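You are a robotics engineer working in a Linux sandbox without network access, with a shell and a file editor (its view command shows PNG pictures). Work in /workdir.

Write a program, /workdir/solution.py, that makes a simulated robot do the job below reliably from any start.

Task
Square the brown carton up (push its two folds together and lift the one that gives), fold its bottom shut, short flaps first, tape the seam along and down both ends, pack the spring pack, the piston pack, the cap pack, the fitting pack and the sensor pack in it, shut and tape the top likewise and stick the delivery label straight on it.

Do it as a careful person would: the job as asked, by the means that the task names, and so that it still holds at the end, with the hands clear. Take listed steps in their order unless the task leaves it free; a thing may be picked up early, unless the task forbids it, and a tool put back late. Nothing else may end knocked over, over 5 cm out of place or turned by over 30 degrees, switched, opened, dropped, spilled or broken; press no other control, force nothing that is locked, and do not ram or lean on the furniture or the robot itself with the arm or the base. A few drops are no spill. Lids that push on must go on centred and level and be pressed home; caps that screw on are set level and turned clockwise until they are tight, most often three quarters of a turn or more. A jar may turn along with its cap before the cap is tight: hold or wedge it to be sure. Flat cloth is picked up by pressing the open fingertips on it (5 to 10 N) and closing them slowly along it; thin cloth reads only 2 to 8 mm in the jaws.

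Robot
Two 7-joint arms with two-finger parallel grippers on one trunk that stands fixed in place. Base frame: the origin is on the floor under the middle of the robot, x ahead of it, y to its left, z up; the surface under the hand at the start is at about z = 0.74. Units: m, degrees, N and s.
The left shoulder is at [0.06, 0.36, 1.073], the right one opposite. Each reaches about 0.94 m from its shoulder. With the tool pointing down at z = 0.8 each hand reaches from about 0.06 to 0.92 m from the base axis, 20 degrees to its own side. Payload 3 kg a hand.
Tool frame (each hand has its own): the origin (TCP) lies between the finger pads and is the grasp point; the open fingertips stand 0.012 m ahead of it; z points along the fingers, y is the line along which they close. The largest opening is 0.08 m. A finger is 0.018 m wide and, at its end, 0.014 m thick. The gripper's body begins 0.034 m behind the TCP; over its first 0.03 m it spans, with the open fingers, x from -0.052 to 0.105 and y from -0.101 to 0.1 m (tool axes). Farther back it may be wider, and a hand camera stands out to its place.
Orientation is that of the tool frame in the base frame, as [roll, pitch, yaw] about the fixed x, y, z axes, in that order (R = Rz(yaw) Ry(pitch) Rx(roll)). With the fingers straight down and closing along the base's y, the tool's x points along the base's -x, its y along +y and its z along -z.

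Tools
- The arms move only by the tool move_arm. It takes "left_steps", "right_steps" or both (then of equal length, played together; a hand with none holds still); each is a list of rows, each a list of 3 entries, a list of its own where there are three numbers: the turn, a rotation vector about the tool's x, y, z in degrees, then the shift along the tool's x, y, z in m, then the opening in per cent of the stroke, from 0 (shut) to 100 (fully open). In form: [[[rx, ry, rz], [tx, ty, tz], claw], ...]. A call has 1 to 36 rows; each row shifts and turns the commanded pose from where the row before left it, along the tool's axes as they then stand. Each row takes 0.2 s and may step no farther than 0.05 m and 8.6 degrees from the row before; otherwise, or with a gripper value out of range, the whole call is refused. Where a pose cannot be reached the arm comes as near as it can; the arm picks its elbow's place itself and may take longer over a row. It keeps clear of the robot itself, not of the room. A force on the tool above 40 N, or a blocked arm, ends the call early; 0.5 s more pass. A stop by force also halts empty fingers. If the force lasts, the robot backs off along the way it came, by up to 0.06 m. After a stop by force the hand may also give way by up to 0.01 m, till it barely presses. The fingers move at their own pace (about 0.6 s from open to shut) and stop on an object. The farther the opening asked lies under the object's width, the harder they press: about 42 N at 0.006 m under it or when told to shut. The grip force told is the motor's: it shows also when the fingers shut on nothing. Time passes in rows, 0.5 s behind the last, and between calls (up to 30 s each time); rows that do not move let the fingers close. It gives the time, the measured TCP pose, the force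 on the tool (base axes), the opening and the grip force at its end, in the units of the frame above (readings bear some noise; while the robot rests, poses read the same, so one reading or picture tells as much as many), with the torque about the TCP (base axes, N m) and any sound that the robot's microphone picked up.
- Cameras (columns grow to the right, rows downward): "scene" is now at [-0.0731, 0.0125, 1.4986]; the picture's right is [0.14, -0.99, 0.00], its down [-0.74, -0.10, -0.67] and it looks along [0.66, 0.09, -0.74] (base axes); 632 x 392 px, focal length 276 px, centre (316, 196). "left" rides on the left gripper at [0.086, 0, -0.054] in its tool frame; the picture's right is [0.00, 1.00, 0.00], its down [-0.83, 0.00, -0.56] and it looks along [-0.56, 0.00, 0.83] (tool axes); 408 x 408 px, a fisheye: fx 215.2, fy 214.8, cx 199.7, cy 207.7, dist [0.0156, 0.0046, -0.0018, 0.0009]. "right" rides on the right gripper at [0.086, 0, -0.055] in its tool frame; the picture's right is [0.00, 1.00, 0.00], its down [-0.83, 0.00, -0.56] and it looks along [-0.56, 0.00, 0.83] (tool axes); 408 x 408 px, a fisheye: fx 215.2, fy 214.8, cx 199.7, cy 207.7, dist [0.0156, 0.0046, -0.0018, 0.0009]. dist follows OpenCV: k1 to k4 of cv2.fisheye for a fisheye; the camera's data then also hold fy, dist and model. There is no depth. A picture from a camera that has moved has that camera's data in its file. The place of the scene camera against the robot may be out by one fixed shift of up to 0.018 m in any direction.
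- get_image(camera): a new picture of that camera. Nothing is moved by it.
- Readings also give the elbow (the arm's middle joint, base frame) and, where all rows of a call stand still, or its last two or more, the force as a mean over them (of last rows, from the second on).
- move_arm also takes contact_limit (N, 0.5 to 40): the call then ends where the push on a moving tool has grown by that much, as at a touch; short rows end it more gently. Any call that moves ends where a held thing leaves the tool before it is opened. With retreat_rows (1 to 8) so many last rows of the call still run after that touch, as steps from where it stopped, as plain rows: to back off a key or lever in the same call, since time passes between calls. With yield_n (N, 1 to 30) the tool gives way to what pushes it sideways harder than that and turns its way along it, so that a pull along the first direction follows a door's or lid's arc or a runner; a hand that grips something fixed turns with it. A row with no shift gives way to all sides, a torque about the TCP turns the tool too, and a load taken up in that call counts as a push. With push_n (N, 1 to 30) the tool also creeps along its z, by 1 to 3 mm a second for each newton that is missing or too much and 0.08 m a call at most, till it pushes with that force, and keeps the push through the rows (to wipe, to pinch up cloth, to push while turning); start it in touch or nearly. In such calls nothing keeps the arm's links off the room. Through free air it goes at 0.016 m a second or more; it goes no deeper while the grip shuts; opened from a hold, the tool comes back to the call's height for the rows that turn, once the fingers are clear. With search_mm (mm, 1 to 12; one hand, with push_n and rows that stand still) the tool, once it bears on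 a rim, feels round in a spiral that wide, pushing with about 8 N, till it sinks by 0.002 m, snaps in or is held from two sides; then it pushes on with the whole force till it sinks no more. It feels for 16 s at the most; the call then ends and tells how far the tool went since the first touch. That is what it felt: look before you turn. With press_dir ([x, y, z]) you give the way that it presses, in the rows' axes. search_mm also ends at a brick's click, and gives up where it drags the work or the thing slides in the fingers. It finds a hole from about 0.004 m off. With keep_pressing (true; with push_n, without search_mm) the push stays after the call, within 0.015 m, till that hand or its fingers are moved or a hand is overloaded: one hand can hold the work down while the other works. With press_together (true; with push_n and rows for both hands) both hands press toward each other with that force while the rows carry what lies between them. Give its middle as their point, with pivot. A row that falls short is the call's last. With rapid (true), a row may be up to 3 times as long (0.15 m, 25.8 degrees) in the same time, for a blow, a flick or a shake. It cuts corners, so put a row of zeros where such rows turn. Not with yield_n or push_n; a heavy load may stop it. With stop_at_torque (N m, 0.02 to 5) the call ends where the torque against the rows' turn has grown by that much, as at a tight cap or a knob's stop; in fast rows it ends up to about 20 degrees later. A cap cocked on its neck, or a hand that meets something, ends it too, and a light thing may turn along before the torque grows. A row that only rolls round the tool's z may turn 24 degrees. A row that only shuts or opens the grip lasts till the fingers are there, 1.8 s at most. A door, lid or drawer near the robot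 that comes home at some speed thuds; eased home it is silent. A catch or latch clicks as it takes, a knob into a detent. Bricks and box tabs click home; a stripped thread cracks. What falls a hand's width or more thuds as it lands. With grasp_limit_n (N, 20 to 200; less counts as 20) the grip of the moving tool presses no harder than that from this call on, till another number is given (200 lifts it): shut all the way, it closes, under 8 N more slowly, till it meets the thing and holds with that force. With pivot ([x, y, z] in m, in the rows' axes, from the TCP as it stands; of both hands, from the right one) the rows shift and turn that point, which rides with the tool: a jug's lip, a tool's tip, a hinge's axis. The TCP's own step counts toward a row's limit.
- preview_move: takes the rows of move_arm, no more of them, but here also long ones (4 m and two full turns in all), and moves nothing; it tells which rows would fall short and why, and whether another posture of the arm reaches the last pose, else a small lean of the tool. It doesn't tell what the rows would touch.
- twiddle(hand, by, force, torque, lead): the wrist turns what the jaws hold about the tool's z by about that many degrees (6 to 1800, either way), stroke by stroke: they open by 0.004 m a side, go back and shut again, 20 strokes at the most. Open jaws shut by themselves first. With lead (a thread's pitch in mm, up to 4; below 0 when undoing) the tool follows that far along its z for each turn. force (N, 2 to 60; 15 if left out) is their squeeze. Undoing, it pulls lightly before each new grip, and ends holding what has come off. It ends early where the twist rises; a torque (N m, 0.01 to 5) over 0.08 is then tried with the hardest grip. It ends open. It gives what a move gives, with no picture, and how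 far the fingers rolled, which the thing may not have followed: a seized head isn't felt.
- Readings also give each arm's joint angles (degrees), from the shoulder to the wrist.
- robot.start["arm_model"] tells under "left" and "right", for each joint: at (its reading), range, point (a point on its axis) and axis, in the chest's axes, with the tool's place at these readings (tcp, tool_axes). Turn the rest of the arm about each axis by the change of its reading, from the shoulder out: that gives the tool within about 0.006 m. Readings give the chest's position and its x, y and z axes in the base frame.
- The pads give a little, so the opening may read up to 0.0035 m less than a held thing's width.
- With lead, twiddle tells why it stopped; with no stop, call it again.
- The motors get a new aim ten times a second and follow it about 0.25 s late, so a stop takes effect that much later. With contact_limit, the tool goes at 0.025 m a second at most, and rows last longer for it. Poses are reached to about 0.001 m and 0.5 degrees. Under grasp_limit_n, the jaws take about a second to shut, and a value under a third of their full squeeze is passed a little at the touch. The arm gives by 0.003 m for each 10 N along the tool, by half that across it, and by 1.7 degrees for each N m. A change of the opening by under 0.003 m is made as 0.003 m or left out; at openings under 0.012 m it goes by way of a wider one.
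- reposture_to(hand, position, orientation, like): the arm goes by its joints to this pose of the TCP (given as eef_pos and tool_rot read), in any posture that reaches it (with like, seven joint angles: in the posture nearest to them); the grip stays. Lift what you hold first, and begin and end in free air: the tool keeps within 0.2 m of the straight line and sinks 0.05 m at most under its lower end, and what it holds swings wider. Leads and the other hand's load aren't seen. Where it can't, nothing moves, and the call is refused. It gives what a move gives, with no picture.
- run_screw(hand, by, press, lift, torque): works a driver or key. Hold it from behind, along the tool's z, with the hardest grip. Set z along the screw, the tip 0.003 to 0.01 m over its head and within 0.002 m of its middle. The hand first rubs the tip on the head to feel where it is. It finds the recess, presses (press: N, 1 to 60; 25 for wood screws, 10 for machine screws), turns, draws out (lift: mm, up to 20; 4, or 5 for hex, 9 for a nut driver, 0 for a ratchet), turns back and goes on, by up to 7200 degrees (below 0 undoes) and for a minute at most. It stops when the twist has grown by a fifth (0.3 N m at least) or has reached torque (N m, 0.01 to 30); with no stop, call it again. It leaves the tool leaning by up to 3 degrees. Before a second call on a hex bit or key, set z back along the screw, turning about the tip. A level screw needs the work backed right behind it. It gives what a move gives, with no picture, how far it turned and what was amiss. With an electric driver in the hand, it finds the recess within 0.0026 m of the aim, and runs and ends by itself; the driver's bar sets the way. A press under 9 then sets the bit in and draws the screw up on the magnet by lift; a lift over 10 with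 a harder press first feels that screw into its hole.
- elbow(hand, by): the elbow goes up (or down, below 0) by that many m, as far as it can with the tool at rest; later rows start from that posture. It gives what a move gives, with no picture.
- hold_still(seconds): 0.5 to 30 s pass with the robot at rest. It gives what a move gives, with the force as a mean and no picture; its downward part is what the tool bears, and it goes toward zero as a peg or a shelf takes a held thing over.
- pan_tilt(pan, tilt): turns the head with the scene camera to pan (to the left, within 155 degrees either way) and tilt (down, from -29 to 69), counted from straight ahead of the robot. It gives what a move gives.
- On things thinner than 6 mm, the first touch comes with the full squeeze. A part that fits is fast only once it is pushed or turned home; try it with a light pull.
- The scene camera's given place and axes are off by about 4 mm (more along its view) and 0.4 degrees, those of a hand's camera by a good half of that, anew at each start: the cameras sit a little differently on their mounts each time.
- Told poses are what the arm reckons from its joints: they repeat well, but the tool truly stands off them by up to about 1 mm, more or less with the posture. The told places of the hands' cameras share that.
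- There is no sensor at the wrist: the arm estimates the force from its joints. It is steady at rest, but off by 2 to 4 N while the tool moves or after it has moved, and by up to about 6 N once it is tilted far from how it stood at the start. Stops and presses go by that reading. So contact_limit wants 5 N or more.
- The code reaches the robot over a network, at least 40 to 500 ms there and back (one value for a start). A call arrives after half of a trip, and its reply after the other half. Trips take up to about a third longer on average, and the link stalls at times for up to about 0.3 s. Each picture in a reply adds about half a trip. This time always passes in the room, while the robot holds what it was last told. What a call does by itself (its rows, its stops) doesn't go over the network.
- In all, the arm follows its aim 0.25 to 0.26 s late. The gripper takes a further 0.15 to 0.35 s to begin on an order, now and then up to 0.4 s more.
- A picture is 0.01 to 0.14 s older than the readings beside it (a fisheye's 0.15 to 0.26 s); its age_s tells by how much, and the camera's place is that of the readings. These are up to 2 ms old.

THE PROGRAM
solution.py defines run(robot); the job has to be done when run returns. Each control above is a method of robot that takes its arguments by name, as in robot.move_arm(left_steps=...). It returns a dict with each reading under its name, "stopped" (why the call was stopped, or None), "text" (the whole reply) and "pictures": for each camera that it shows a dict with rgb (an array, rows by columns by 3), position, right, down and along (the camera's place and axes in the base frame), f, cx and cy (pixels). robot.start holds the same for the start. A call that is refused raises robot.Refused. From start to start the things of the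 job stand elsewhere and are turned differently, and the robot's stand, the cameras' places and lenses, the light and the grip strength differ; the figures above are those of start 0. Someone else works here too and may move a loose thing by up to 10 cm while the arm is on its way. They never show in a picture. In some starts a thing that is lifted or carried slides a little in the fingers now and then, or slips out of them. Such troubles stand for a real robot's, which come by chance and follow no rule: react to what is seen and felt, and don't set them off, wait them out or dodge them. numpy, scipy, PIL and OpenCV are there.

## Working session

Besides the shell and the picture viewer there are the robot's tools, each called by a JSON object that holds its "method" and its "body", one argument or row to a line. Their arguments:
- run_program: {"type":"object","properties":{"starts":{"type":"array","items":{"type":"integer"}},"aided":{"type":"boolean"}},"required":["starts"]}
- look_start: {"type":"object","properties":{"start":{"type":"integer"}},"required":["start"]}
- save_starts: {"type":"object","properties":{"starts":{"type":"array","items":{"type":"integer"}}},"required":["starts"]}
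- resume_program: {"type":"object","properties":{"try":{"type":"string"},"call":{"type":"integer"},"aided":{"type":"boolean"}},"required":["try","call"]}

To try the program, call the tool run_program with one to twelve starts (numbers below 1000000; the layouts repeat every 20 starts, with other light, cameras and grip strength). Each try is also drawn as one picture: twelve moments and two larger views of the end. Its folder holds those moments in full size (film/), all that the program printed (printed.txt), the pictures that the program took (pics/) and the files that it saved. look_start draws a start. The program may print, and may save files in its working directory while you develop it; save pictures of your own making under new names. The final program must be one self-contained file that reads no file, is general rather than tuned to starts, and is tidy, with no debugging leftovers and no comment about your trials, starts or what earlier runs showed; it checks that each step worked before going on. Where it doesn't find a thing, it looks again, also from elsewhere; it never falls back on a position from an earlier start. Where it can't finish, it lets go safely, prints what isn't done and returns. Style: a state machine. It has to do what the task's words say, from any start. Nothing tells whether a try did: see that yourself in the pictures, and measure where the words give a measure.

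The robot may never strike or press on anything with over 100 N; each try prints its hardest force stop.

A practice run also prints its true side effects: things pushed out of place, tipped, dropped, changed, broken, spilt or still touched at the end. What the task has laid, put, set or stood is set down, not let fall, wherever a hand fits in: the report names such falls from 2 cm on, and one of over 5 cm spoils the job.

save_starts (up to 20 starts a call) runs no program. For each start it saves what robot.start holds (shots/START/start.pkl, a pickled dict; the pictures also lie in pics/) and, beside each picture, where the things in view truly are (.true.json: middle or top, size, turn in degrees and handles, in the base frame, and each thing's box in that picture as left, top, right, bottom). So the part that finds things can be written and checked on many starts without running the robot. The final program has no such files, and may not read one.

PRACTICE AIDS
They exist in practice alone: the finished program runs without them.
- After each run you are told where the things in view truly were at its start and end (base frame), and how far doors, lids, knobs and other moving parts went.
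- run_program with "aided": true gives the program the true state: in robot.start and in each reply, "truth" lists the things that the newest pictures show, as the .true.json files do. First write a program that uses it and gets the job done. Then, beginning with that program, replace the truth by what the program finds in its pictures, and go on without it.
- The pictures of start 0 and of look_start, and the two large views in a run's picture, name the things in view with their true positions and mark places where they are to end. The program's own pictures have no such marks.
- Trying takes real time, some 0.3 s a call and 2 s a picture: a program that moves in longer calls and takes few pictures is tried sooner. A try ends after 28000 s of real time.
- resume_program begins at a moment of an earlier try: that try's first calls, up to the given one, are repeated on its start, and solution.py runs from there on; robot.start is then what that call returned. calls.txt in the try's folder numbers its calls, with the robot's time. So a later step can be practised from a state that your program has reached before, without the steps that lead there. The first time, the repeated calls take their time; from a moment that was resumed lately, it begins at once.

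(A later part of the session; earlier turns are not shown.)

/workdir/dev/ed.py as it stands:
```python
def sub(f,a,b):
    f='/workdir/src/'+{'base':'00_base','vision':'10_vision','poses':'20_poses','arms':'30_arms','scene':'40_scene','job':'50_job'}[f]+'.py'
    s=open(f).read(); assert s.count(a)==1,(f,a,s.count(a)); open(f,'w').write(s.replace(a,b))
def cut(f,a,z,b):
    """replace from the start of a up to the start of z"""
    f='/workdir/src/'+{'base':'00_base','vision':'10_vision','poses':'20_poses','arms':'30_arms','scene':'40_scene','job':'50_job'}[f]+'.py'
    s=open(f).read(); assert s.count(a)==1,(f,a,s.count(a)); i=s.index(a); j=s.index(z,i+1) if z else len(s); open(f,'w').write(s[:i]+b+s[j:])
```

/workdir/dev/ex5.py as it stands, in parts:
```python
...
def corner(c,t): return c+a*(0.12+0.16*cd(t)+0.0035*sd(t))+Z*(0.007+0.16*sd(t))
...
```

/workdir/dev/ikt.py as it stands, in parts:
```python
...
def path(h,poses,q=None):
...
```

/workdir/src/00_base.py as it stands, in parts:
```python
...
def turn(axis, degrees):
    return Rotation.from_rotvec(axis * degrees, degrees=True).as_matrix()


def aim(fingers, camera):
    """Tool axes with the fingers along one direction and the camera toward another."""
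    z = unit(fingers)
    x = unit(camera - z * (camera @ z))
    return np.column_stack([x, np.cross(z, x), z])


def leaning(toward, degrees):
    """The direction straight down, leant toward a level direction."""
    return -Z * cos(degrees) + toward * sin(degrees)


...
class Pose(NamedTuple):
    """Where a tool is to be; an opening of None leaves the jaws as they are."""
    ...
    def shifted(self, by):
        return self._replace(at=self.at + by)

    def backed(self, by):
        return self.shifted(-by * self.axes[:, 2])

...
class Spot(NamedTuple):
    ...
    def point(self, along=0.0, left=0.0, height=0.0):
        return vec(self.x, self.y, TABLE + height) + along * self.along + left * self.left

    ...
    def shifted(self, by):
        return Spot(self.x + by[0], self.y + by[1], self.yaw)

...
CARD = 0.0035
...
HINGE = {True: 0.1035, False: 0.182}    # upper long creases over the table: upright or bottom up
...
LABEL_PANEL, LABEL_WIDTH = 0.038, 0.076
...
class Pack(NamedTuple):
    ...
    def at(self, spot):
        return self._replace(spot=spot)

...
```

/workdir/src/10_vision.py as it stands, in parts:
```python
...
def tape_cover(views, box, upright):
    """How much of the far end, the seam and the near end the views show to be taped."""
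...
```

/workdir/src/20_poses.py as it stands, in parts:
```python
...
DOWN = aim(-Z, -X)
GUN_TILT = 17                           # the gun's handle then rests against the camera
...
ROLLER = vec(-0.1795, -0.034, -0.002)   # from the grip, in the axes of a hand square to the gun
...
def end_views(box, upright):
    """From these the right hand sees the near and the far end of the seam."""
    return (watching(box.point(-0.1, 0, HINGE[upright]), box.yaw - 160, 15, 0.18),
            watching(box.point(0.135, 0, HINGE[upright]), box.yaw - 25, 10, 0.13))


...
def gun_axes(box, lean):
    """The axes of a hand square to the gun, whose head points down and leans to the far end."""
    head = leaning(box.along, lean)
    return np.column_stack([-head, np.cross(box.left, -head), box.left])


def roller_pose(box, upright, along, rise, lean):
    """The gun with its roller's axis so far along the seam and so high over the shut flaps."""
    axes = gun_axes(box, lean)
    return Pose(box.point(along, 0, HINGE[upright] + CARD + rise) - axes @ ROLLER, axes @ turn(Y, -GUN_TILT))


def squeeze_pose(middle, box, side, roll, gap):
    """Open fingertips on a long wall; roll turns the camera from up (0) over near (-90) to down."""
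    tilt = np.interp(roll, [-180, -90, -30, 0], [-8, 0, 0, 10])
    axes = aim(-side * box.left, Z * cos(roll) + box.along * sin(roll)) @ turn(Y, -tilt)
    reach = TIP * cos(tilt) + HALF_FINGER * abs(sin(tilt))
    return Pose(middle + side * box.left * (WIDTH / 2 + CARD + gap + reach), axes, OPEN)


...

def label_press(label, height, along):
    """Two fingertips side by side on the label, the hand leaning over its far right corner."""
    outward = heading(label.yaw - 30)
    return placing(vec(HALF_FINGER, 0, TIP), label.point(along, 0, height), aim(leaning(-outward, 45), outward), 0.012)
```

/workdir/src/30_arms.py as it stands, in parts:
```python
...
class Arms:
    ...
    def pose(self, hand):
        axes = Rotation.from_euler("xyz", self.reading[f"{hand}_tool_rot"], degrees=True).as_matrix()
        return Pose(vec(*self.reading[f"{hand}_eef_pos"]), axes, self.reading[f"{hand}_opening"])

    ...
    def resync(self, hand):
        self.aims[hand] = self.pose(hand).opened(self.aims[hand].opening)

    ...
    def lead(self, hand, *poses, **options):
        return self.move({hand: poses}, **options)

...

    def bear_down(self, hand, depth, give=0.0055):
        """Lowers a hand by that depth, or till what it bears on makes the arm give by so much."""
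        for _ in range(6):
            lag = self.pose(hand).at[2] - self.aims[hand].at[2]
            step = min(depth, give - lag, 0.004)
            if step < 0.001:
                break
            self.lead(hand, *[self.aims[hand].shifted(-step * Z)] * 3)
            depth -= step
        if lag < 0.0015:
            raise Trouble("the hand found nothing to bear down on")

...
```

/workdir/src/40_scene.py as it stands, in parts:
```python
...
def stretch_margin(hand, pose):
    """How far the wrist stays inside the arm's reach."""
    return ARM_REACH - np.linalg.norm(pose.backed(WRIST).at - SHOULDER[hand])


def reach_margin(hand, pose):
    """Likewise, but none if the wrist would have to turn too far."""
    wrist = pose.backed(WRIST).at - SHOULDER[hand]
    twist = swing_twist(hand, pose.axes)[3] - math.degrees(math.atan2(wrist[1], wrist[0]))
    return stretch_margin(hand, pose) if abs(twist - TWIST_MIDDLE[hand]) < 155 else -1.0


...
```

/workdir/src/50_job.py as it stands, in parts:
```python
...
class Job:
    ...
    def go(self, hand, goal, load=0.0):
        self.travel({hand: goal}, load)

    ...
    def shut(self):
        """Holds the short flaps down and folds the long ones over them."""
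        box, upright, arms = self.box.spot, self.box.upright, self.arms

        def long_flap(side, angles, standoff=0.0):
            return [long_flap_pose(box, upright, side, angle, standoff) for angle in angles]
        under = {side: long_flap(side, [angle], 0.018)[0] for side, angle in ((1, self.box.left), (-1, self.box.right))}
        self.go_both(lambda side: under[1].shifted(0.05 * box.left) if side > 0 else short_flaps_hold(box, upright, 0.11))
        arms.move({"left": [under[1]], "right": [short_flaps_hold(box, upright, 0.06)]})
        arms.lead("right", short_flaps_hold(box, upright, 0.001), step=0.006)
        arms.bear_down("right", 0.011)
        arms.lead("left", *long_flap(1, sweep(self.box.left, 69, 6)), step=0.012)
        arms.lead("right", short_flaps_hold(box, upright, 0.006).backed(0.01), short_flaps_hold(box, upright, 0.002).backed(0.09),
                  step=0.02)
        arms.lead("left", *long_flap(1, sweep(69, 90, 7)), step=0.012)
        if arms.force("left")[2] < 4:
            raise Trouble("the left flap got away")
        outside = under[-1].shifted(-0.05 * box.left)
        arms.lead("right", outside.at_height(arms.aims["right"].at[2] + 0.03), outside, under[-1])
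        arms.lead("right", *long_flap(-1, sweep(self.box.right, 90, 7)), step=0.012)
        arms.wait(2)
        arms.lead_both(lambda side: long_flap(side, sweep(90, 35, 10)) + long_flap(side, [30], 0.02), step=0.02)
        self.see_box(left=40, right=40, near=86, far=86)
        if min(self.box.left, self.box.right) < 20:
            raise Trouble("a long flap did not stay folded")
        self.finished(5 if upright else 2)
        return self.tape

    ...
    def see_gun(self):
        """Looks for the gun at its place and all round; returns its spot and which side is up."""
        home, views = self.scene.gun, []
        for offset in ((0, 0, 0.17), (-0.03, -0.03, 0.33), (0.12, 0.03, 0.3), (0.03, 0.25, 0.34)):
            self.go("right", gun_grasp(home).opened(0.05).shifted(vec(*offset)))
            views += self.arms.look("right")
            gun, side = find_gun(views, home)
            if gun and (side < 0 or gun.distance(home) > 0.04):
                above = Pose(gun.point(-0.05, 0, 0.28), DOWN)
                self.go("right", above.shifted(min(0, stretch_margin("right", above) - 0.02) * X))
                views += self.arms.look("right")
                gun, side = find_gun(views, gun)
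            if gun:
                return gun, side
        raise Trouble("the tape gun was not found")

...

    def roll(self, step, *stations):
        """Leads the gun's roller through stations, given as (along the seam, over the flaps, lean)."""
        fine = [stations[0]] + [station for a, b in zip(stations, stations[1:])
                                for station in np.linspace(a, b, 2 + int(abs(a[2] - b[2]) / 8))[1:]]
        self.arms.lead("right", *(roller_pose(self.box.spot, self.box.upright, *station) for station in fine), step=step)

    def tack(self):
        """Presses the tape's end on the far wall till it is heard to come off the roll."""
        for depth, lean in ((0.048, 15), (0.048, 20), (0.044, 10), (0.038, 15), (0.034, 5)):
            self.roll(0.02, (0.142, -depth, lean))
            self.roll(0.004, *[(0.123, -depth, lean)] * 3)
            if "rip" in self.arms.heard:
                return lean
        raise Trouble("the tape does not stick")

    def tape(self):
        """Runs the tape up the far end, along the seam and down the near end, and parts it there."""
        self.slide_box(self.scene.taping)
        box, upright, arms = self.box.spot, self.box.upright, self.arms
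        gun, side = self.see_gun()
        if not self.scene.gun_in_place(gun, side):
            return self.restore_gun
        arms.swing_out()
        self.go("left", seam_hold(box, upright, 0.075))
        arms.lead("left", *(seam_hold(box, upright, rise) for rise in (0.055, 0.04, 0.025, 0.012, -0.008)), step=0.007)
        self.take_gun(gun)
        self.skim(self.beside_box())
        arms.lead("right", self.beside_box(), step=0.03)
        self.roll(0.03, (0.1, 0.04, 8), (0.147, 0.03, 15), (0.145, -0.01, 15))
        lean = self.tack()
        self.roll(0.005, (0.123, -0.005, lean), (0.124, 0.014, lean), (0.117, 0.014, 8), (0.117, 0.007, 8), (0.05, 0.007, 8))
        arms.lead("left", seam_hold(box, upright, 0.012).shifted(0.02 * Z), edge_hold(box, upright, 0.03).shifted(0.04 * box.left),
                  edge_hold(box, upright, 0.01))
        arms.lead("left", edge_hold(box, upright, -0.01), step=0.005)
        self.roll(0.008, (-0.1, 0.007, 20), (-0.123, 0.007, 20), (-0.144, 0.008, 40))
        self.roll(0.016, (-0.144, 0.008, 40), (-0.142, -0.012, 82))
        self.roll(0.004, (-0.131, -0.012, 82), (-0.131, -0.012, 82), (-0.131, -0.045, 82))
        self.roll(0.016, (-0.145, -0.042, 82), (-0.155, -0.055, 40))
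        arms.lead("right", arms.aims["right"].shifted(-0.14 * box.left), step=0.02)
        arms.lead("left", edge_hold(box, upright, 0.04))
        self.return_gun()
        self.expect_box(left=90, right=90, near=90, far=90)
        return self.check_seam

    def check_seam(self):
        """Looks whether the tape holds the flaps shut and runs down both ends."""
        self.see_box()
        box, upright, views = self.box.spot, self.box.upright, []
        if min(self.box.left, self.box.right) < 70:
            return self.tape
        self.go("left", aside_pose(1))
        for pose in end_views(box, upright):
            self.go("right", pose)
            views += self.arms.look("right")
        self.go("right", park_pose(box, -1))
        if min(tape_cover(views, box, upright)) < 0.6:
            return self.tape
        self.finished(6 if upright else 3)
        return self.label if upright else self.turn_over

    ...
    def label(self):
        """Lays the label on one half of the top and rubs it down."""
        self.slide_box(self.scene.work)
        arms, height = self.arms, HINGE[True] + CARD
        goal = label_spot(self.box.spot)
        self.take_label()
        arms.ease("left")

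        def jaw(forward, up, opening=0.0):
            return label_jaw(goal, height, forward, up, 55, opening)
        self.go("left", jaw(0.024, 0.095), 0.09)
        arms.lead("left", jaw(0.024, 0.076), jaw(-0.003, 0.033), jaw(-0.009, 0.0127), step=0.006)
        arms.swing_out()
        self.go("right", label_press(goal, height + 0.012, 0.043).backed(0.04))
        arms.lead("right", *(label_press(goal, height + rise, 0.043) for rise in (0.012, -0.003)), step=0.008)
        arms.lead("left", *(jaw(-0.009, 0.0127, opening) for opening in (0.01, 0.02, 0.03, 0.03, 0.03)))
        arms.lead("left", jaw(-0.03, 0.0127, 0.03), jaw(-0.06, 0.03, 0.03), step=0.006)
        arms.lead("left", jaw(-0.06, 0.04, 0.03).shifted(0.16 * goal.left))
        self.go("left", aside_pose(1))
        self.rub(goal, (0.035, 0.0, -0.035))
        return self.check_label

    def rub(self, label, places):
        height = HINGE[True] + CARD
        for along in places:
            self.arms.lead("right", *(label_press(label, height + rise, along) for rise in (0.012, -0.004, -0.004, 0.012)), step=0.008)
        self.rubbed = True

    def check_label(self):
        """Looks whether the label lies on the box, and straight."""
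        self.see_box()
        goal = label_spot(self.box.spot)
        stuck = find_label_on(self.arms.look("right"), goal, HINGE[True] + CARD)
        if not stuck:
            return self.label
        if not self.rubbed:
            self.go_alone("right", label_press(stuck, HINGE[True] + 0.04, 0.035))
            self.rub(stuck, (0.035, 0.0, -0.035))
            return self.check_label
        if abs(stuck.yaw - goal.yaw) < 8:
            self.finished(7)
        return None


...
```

```bash
cd /workdir && python3 - <<'E'
import sys; sys.path.insert(0,'dev')
from ed import *
cut('poses','def roller_pose(','def squeeze_pose','''def roller_pose(box, upright, along, rise, lean, slack=0.0):
    """The gun with its roller's axis so far along the seam and so high over the shut flaps.

    By the slack, the roller stands farther out of the hand than it should.
    """
    axes = gun_axes(box, lean)
    return Pose(box.point(along, 0, HINGE[upright] + CARD + rise) - axes @ (ROLLER - slack * X), axes @ turn(Y, -GUN_TILT))


''')
cut('poses','def label_press(','@@END@@' if False else None,'') if False else None
sub('poses','''def label_press(label, height, along):
    """Two fingertips side by side on the label, the hand leaning over its far right corner."""''','''def label_press(label, height, along, lean):
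    """Two fingertips side by side on the label, the hand leaning toward its far right corner."""''')
sub('poses','aim(leaning(-outward, 45), outward), 0.012)','aim(leaning(-outward, lean), outward), 0.012)')
sub('job','label_press(goal, height + 0.012, 0.043).backed(0.04)','label_press(goal, height + 0.012, 0.043, 45).backed(0.04)')
sub('job','label_press(goal, height + rise, 0.043) for','label_press(goal, height + rise, 0.043, 45) for')
sub('job','''        self.rub(goal, (0.035, 0.0, -0.035))
        return self.check_label

    def rub(self, label, places):
        height = HINGE[True] + CARD
        for along in places:
            self.arms.lead("right", *(label_press(label, height + rise, along) for rise in (0.012, -0.004, -0.004, 0.012)), step=0.008)
''','''        arms.lead("right", label_press(goal, height + 0.02, 0.043, 45))
        self.rub(goal)
        return self.check_label

    def rub(self, label):
        """Presses each of the label's panels down."""
        for along in (LABEL_PANEL, 0.0, -LABEL_PANEL):
            self.arms.lead("right", *(label_press(label, HINGE[True] + CARD + rise, along, 10)
                                      for rise in (0.02, -0.004, -0.004, -0.004, 0.02)), step=0.008)
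''')
sub('job','''HINGE[True] + 0.04, 0.035))
            self.rub(stuck, (0.035, 0.0, -0.035))''','''HINGE[True] + 0.04, LABEL_PANEL, 10))
            self.rub(stuck)''')
cut('job','    def roll(self, step','    def tack(self)','''    def roll(self, step, *stations, slack=0.0):
        """Leads the gun's roller through stations, given as (along the seam, over the flaps, lean)."""
        fine = [stations[0]] + [station for a, b in zip(stations, stations[1:])
                                for station in np.linspace(a, b, 2 + int(abs(a[2] - b[2]) / 8))[1:]]
        self.arms.lead("right", *(roller_pose(self.box.spot, self.box.upright, *station, slack) for station in fine), step=step)

''')
sub('job','((0.048, 15), (0.048, 20), (0.044, 10), (0.038, 15), (0.034, 5))','((0.045, 15), (0.043, 10), (0.04, 20), (0.036, 15), (0.032, 5))')
sub('job','''        self.roll(0.005, (0.123, -0.005, lean), (0.124, 0.014, lean), (0.117, 0.014, 8), (0.117, 0.007, 8), (0.05, 0.007, 8))
''','''        self.roll(0.005, (0.123, -0.005, lean), (0.124, 0.021, lean), *[(0.116, 0.021, 8)] * 2)
        arms.resync("right")
        arms.bear_down("right", 0.026, 0.005)
        roll = functools.partial(self.roll, slack=arms.aims["right"].at[2] - roller_pose(box, upright, 0.116, 0.007, 8).at[2])
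        roll(0.005, (0.05, 0.007, 8))
''')
sub('job','''        self.roll(0.008, (-0.1, 0.007, 20), (-0.123, 0.007, 20), (-0.144, 0.008, 40))
        self.roll(0.016, (-0.144, 0.008, 40), (-0.142, -0.012, 82))
        self.roll(0.004, (-0.131, -0.012, 82), (-0.131, -0.012, 82), (-0.131, -0.045, 82))
        self.roll(0.016, (-0.145, -0.042, 82), (-0.155, -0.055, 40))
''','''        roll(0.008, (-0.1, 0.007, 20), (-0.123, 0.007, 20), (-0.144, 0.008, 40))
        roll(0.016, (-0.144, 0.008, 40), (-0.142, -0.012, 82))
        roll(0.004, (-0.13, -0.012, 82), (-0.13, -0.012, 82), (-0.13, -0.045, 82))
        roll(0.016, (-0.145, -0.042, 82), (-0.155, -0.055, 40))
        self.entries["strips"] += 1
''')
sub('job','''        for pose in end_views(box, upright):
            self.go("right", pose)''','''        for pose in end_views(box, upright):
            self.go("right", within_reach("right", pose))''')
sub('job','''                above = Pose(gun.point(-0.05, 0, 0.28), DOWN)
                self.go("right", above.shifted(min(0, stretch_margin("right", above) - 0.02) * X))
''','''                self.go("right", within_reach("right", Pose(gun.point(-0.05, 0, 0.28), DOWN)))
''')
sub('job','if min(tape_cover(views, box, upright)) < 0.6:','if min(tape_cover(views, box, upright)) < (0.92 if self.entries["strips"] < 3 else 0.7):')
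sub('scene','''def reach_margin(hand, pose):''','''def within_reach(hand, pose):
    return pose.shifted(min(0, stretch_margin(hand, pose) - 0.015) * X)


def reach_margin(hand, pose):''')
sub('arms','''    def bear_down(self, hand, depth, give=0.0055):''','''    def bear_down(self, hand, depth, give):''')
sub('arms','''        for _ in range(6):
            lag = self''','''        while True:
            lag = self''')
sub('job','arms.bear_down("right", 0.011)','arms.bear_down("right", 0.011, 0.0055)')
E
grep -n "def bear_down" -A14 src/30_arms.py; grep -n "snap\|==== " runs/069_start21/log.txt | sed -n '1,60p' | grep "====" | tr '\n' ' '; ls runs/069_start21/snap*
```

```text
109:    def bear_down(self, hand, depth, give):
110-        """Lowers a hand by that depth, or till what it bears on makes the arm give by so much."""
111-        while True:
112-            lag = self.pose(hand).at[2] - self.aims[hand].at[2]
113-            step = min(depth, give - lag, 0.004)
114-            if step < 0.001:
115-                break
116-            self.lead(hand, *[self.aims[hand].shifted(-step * Z)] * 3)
117-            depth -= step
118-        if lag < 0.0015:
119-            raise Trouble("the hand found nothing to bear down on")
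120-
121-    def wait(self, seconds):
122-        self.reading = self.robot.hold_still(seconds=seconds)
123-
1:==== survey (call 0, real 0 s) 18:==== clear (call 8, real 62 s) 34:==== clear (call 21, real 123 s) 50:==== clear (call 34, real 157 s) 63:==== clear (call 44, real 181 s) 79:==== clear (call 57, real 215 s) 92:==== clear (call 67, real 239 s) 109:==== clear (call 81, real 296 s) 110:==== align (call 81, real 296 s) 121:==== align (call 90, real 324 s) 132:==== align (call 99, real 346 s) 138:==== crack (call 103, real 354 s) 146:==== align (call 110, real 391 s) 152:==== square (call 114, real 399 s) 159:==== align (call 120, real 445 s) 165:==== stand (call 124, real 453 s) 172:==== splay (call 130, real 488 s) 187:==== inspect (call 143, real 570 s) 194:==== crease (call 148, real 587 s) 201:==== inspect (call 154, real 618 s) 207:==== crease (call 158, real 629 s) 214:==== inspect (call 164, real 658 s) 220:==== shut (call 168, real 669 s) 238:==== tape (call 184, real 744 s) 291:==== turn_over (call 232, real 1005 s) 309:==== splay (call 248, real 1077 s) 323:==== inspect (call 260, real 1134 s) 330:==== pack (call 265, real 1146 s) 348:==== pack (call 280, real 1190 s) 368:==== pack (call 296, real 1250 s) 388:==== pack (call 311, real 1294 s) 406:==== pack (call 326, real 1334 s) 426:==== pack (call 343, real 1392 s) 427:==== inspect (call 343, real 1392 s) 433:==== crease (call 347, real 1401 s) 440:==== inspect (call 353, real 1427 s) 446:==== crease (call 357, real 1434 s) 453:==== inspect (call 363, real 1462 s) 459:==== shut (call 367, real 1472 s) 478:==== tape (call 384, real 1554 s) 531:==== label (call 432, real 1838 s) 540:==== label (call 439, real 1861 s) 554:==== label (call 450, real 1895 s) 603:==== label (call 492, real 2086 s) runs/069_start21/snap000.pkl
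runs/069_start21/snap008.pkl
runs/069_start21/snap021.pkl
runs/069_start21/snap034.pkl
runs/069_start21/snap044.pkl
runs/069_start21/snap057.pkl
runs/069_start21/snap067.pkl
runs/069_start21/snap081.pkl
runs/069_start21/snap090.pkl
runs/069_start21/snap099.pkl
runs/069_start21/snap103.pkl
runs/069_start21/snap110.pkl
runs/069_start21/snap114.pkl
runs/069_start21/snap120.pkl
runs/069_start21/snap124.pkl
runs/069_start21/snap130.pkl
runs/069_start21/snap143.pkl
runs/069_start21/snap148.pkl
runs/069_start21/snap154.pkl
runs/069_start21/snap158.pkl
runs/069_start21/snap164.pkl
runs/069_start21/snap168.pkl
runs/069_start21/snap184.pkl
runs/069_start21/snap232.pkl
runs/069_start21/snap248.pkl
runs/069_start21/snap260.pkl
runs/069_start21/snap265.pkl
runs/069_start21/snap280.pkl
runs/069_start21/snap296.pkl
runs/069_start21/snap311.pkl
runs/069_start21/snap326.pkl
runs/069_start21/snap343.pkl
runs/069_start21/snap347.pkl
runs/069_start21/snap353.pkl
runs/069_start21/snap357.pkl
runs/069_start21/snap363.pkl
runs/069_start21/snap367.pkl
runs/069_start21/snap384.pkl
runs/069_start21/snap432.pkl
runs/069_start21/snap439.pkl
runs/069_start21/snap450.pkl
runs/069_start21/snap492.pkl
```

```bash
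cd /workdir
./build resume=069_start21:232 state=check_seam trouble=0 halt="name=='turn_over'"
```

```text
['align', 'check_label', 'check_seam', 'clear', 'crack', 'crease', 'inspect', 'label', 'pack', 'restore_gun', 'shut', 'splay', 'square', 'stand', 'survey', 'tape', 'turn_over']
```

{"method": "resume_program", "body": {
  "try": "069_start21",
  "call": 232,
  "aided": true
}}

```text
start 21: the program ran to its end; ended at 613 s after 61 calls; force stops 0; side effects: none; picture: runs/073_start21/film.png
truly, at the start (base frame, m): brown carton middle [0.725, -0.19, 0.742], turned -90.0 degrees; spring pack middle [0.617, 0.024, 0.756], turned -76.0 degrees; brown carton inside top [0.68, -0.19, 0.823], turned -90.0 degrees; piston pack middle [0.62, 0.175, 0.755], turned 30.0 degrees; cap pack middle [0.726, 0.119, 0.761], turned 89.0 degrees; fitting pack middle [0.705, 0.005, 0.755], turned -95.0 degrees; sensor pack middle [0.84, -0.021, 0.758], turned -89.0 degrees; delivery label middle [0.815, 0.115, 0.815], turned -90.0 degrees; label feeder middle [0.841, 0.115, 0.777], turned -90.0 degrees; brown carton back bottom flap middle [0.634, -0.35, 0.751], turned to 0.0 degrees (shut 90.0, open 0.0); brown carton right bottom flap middle [0.637, -0.39, 0.745], turned to -0.0 degrees (shut 90.0, open 0.0); brown carton back wall middle [0.725, -0.35, 0.751], turned to 178.0 degrees (shut 90.0, open 0.0); brown carton front bottom flap middle [0.634, -0.19, 0.742], turned to 0.0 degrees (shut 90.0, open 0.0); brown carton left bottom flap middle [0.638, -0.15, 0.748], turned to 0.0 degrees (shut 90.0, open 0.0); brown carton left wall middle [0.725, -0.15, 0.748], turned to 2.0 degrees (shut 90.0, open 0.0); brown carton back top flap middle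 [0.816, -0.35, 0.751], turned to 0.0 degrees (shut 90.0, open 0.0)
truly, at the end (base frame, m): brown carton middle [0.667, -0.272, 0.871], turned 18.0 degrees; spring pack middle [0.702, 0.228, 0.756], turned -77.0 degrees; brown carton inside top [0.642, -0.194, 0.916], turned 18.0 degrees; piston pack middle [0.62, 0.175, 0.755], turned 30.0 degrees; cap pack middle [0.599, 0.289, 0.761], turned 89.0 degrees; fitting pack middle [0.801, 0.247, 0.755], turned -95.0 degrees; sensor pack middle [0.699, 0.129, 0.758], turned -1.0 degrees; delivery label middle [0.815, 0.115, 0.815], turned -90.0 degrees; brown carton front bottom flap middle [0.654, -0.233, 0.922], turned to 89.8 degrees (shut 90.0, open 0.0); brown carton left bottom flap middle [0.565, -0.219, 0.918], turned to 89.7 degrees (shut 90.0, open 0.0); brown carton back bottom flap middle [0.629, -0.154, 0.922], turned to 89.9 degrees (shut 90.0, open 0.0); brown carton left wall middle [0.526, -0.231, 0.871], turned to 89.8 degrees (shut 90.0, open 0.0); brown carton back wall middle [0.617, -0.116, 0.871], turned to 90.2 degrees (shut 90.0, open 0.0); brown carton front top flap middle [0.667, -0.271, 0.78], turned to 1.2 degrees (shut 90.0, open 0.0); brown carton left top flap middle [0.526, -0.231, 0.784], turned to 0.0 degrees (shut 90.0, open 0.0); brown carton back top flap middle [0.617, -0.116, 0.78], turned to 1.0 degrees (shut 90.0, open 0.0)
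truly, parts that move: brown carton back bottom flap turns from 90 (shut) to 0 (open) degrees: 0 at the start, -89.8 to 90 on the way, 89.9 at the end; brown carton right bottom flap turns from 90 (shut) to 0 (open) degrees: -0 at the start, -0 to 90.7 on the way, 89.7 at the end; brown carton back wall turns from 90 (shut) to 0 (open) degrees: 178 at the start, 46.8 to 178 on the way, 90.2 at the end; brown carton front bottom flap turns from 90 (shut) to 0 (open) degrees: 0 at the start, -90 to 89.8 on the way, 89.8 at the end; brown carton left bottom flap turns from 90 (shut) to 0 (open) degrees: 0 at the start, 0 to 90.2 on the way, 89.7 at the end; brown carton left wall turns from 90 (shut) to 0 (open) degrees: 2 at the start, 2 to 133.2 on the way, 89.8 at the end; brown carton back top flap turns from 90 (shut) to 0 (open) degrees: 0 at the start, -0.8 to 2.6 on the way, 1 at the end; brown carton front top flap turns from 90 (shut) to 0 (open) degrees: 0 at the start, -0.1 to 3.1 on the way, 1.2 at the end
[293] halted
[293] real 1147 s
```

```bash
cd /workdir; ./lg 073 | cut -c1-200; python3 dev/ends.py 073
```

```text
# /workdir/runs/073_start21
==== check_seam (call 232, real 854 s)
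233 484s go_both>travel:1999 L(526,-117,1140) R(585,-316,1140) C=(662,-274,871)y16t90 spring=(702,228,756)y-77 piston=(620,175,755)y30 cap=(599,289,761)y89 fitting=(801,247,755)y-95 sensor=(699,129,75
 SEE carton (639,-191)y16.1 (89.7,161.7,91.8,90.0,90.7) q0.86
237 488s go>travel:2003 L(500,260,1102)
238 490s go>travel:2005 R(505,-246,1096)
241 496s go>travel:2005 R(760,-159,1049)
     C_right_wall=90
244 501s go>travel:2007 R(584,-316,1141)
 SEE tape (1.00,0.83,1.00)
==== tape (call 244, real 881 s)
245 504s go>travel:1967 R(711,-596,937) red_tape_gun=(745,-577,769)y5
 SEE gun (746,-576)y5.2 1
248 508s reposture_to swing_out>reposture:1970 R(711,-596,937)
249 511s go>travel:1971 L(568,-211,1014)
250 515s :1972 L(568,-212,938)F(-0,2,8) miss6/0
251 516s go>travel:1973 R(710,-594,808)
252 518s take_gun>take_handle:1973 R(710,-594,767)
253 520s grip>jaws:1973 R(710,-594,768) o21.8/43N red_tape_gun=(745,-574,769)y5
254 522s take_gun:1973 R(711,-595,792)F(-1,-1,-6) o21.8/43N red_tape_gun=(745,-575,794)y5
255 526s skim:1974 R(701,-379,962)F(2,-0,-6) o21.8/43N red_tape_gun=(723,-374,929)y17t90
256 528s :1975 R(700,-379,1148)F(-1,-1,-7) o21.8/43N red_tape_gun=(722,-374,1115)y17t90
257 531s roll:1976 R(762,-152,1098)F(2,-0,-7) miss3/0 o21.8/43N red_tape_gun=(788,-146,1068)y17t90
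258 532s tack>roll:1977 R(760,-154,1063)F(-1,-1,-8) miss2/0 o21.8/43N red_tape_gun=(785,-148,1033)y18t90
259 534s tack>roll:1977 R(743,-158,1064)F(11,2,-6) miss1/3 o21.8/43N {'heard': 'rip'} C=(661,-276,873)y17t90 red_tape_gun=(770,-152,1035)y17t90
260 538s roll:1978 R(756,-154,1129)F(-1,-1,-8) miss2/0 o21.8/43N {'heard': 'rip, rip'} C=(662,-275,871)y17t90 red_tape_gun=(778,-149,1096)y18t90
261 540s bear_down:1980 R(756,-155,1125)F(-1,-0,-8) o21.8/43N red_tape_gun=(778,-150,1092)y18t90
262 541s bear_down:1980 R(756,-154,1121)F(-0,0,-7) o21.8/44N red_tape_gun=(778,-149,1088)y18t90
263 542s bear_down:1980 R(756,-154,1118)F(-2,0,-7) o21.8/43N red_tape_gun=(778,-149,1084)y18t90
264 543s bear_down:1980 R(756,-154,1116) miss4/0 o21.8/43N
265 544s bear_down:1980 R(756,-153,1116)F(-2,1,3) miss5/0 o21.8/43N
266 547s roll:1982 R(696,-172,1116)F(0,-0,7) miss5/1 o21.8/44N {'heard': 'rip, rip'} red_tape_gun=(718,-168,1084)y17t90
267 552s :1983 L(641,-125,950)
268 553s :1985 L(641,-126,938)F(-2,3,13) miss8/0
269 561s roll:1986 R(434,-247,1097)F(-0,-0,-8) o21.8/43N {'heard': 'rip, rip, rip, rip'} red_tape_gun=(468,-239,1077)y16t90
270 562s roll:1986 R(416,-253,1090)F(-1,-0,-7) o21.8/43N red_tape_gun=(452,-244,1073)y16t90
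271 565s roll:1987 R(338,-276,971)F(-0,-2,-7) o21.8/43N q(-128,64,83,170,18,53,-25) red_tape_gun=(376,-267,983)y16t90
272 568s roll:1988 R(348,-272,939)F(-10,-3,-6) miss2/1 o21.8/43N {'heard': 'rip, rip, rip'} C=(670,-271,871)y18t90 red_tape_gun=(386,-263,951)y16t90
273 571s roll:1989 R(406,-256,1028)F(1,-1,-7) o21.8/44N red_tape_gun=(441,-247,1011)y16t90
274 573s :1991 R(444,-391,1027)F(-0,-2,-9) o21.8/43N {'heard': 'snap'} red_tape_gun=(479,-382,1011)y16t90
275 574s :1992 L(642,-125,980) C=(667,-272,871)y18t90
276 579s return_gun:1993 R(702,-380,962)F(2,-2,-8) o21.8/43N red_tape_gun=(724,-375,929)y18t90
277 583s return_gun>skim:1993 R(709,-596,792)F(-0,-1,-8) o21.8/43N red_tape_gun=(745,-577,793)y5
278 585s return_gun:1993 R(710,-597,768) miss3/0 o21.8/44N STOP row 1 (right hand): touch red_tape_gun=(745,-578,769)y5
279 587s return_gun>jaws:1993 R(710,-596,768)
280 588s return_gun:1993 R(710,-594,897)
==== check_seam (call 280, real 1104 s)
281 591s go_both>travel:1999 L(526,-116,1140) R(586,-314,1140) miss2/0
282 596s reposture_to ease>reposture:1999 R(586,-313,1141) miss3/0
 SEE carton (641,-190)y18.0 (89.6,107.0,98.6,90.0,90.2) q0.94
286 601s go>travel:2003 L(501,260,1101)
287 603s go>travel:2005 R(509,-250,1096)
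290 608s go>travel:2005 R(758,-150,1051)
293 613s go>travel:2007 R(590,-316,1139)
 SEE tape (1.00,1.00,1.00)
==== turn_over (call 293, real 1147 s)
!!!! halted
!!!! real 1147 s
```

```bash
cd /workdir; ./build trouble=5
```

```text
['align', 'check_label', 'check_seam', 'clear', 'crack', 'crease', 'inspect', 'label', 'pack', 'restore_gun', 'shut', 'splay', 'square', 'stand', 'survey', 'tape', 'turn_over']
```

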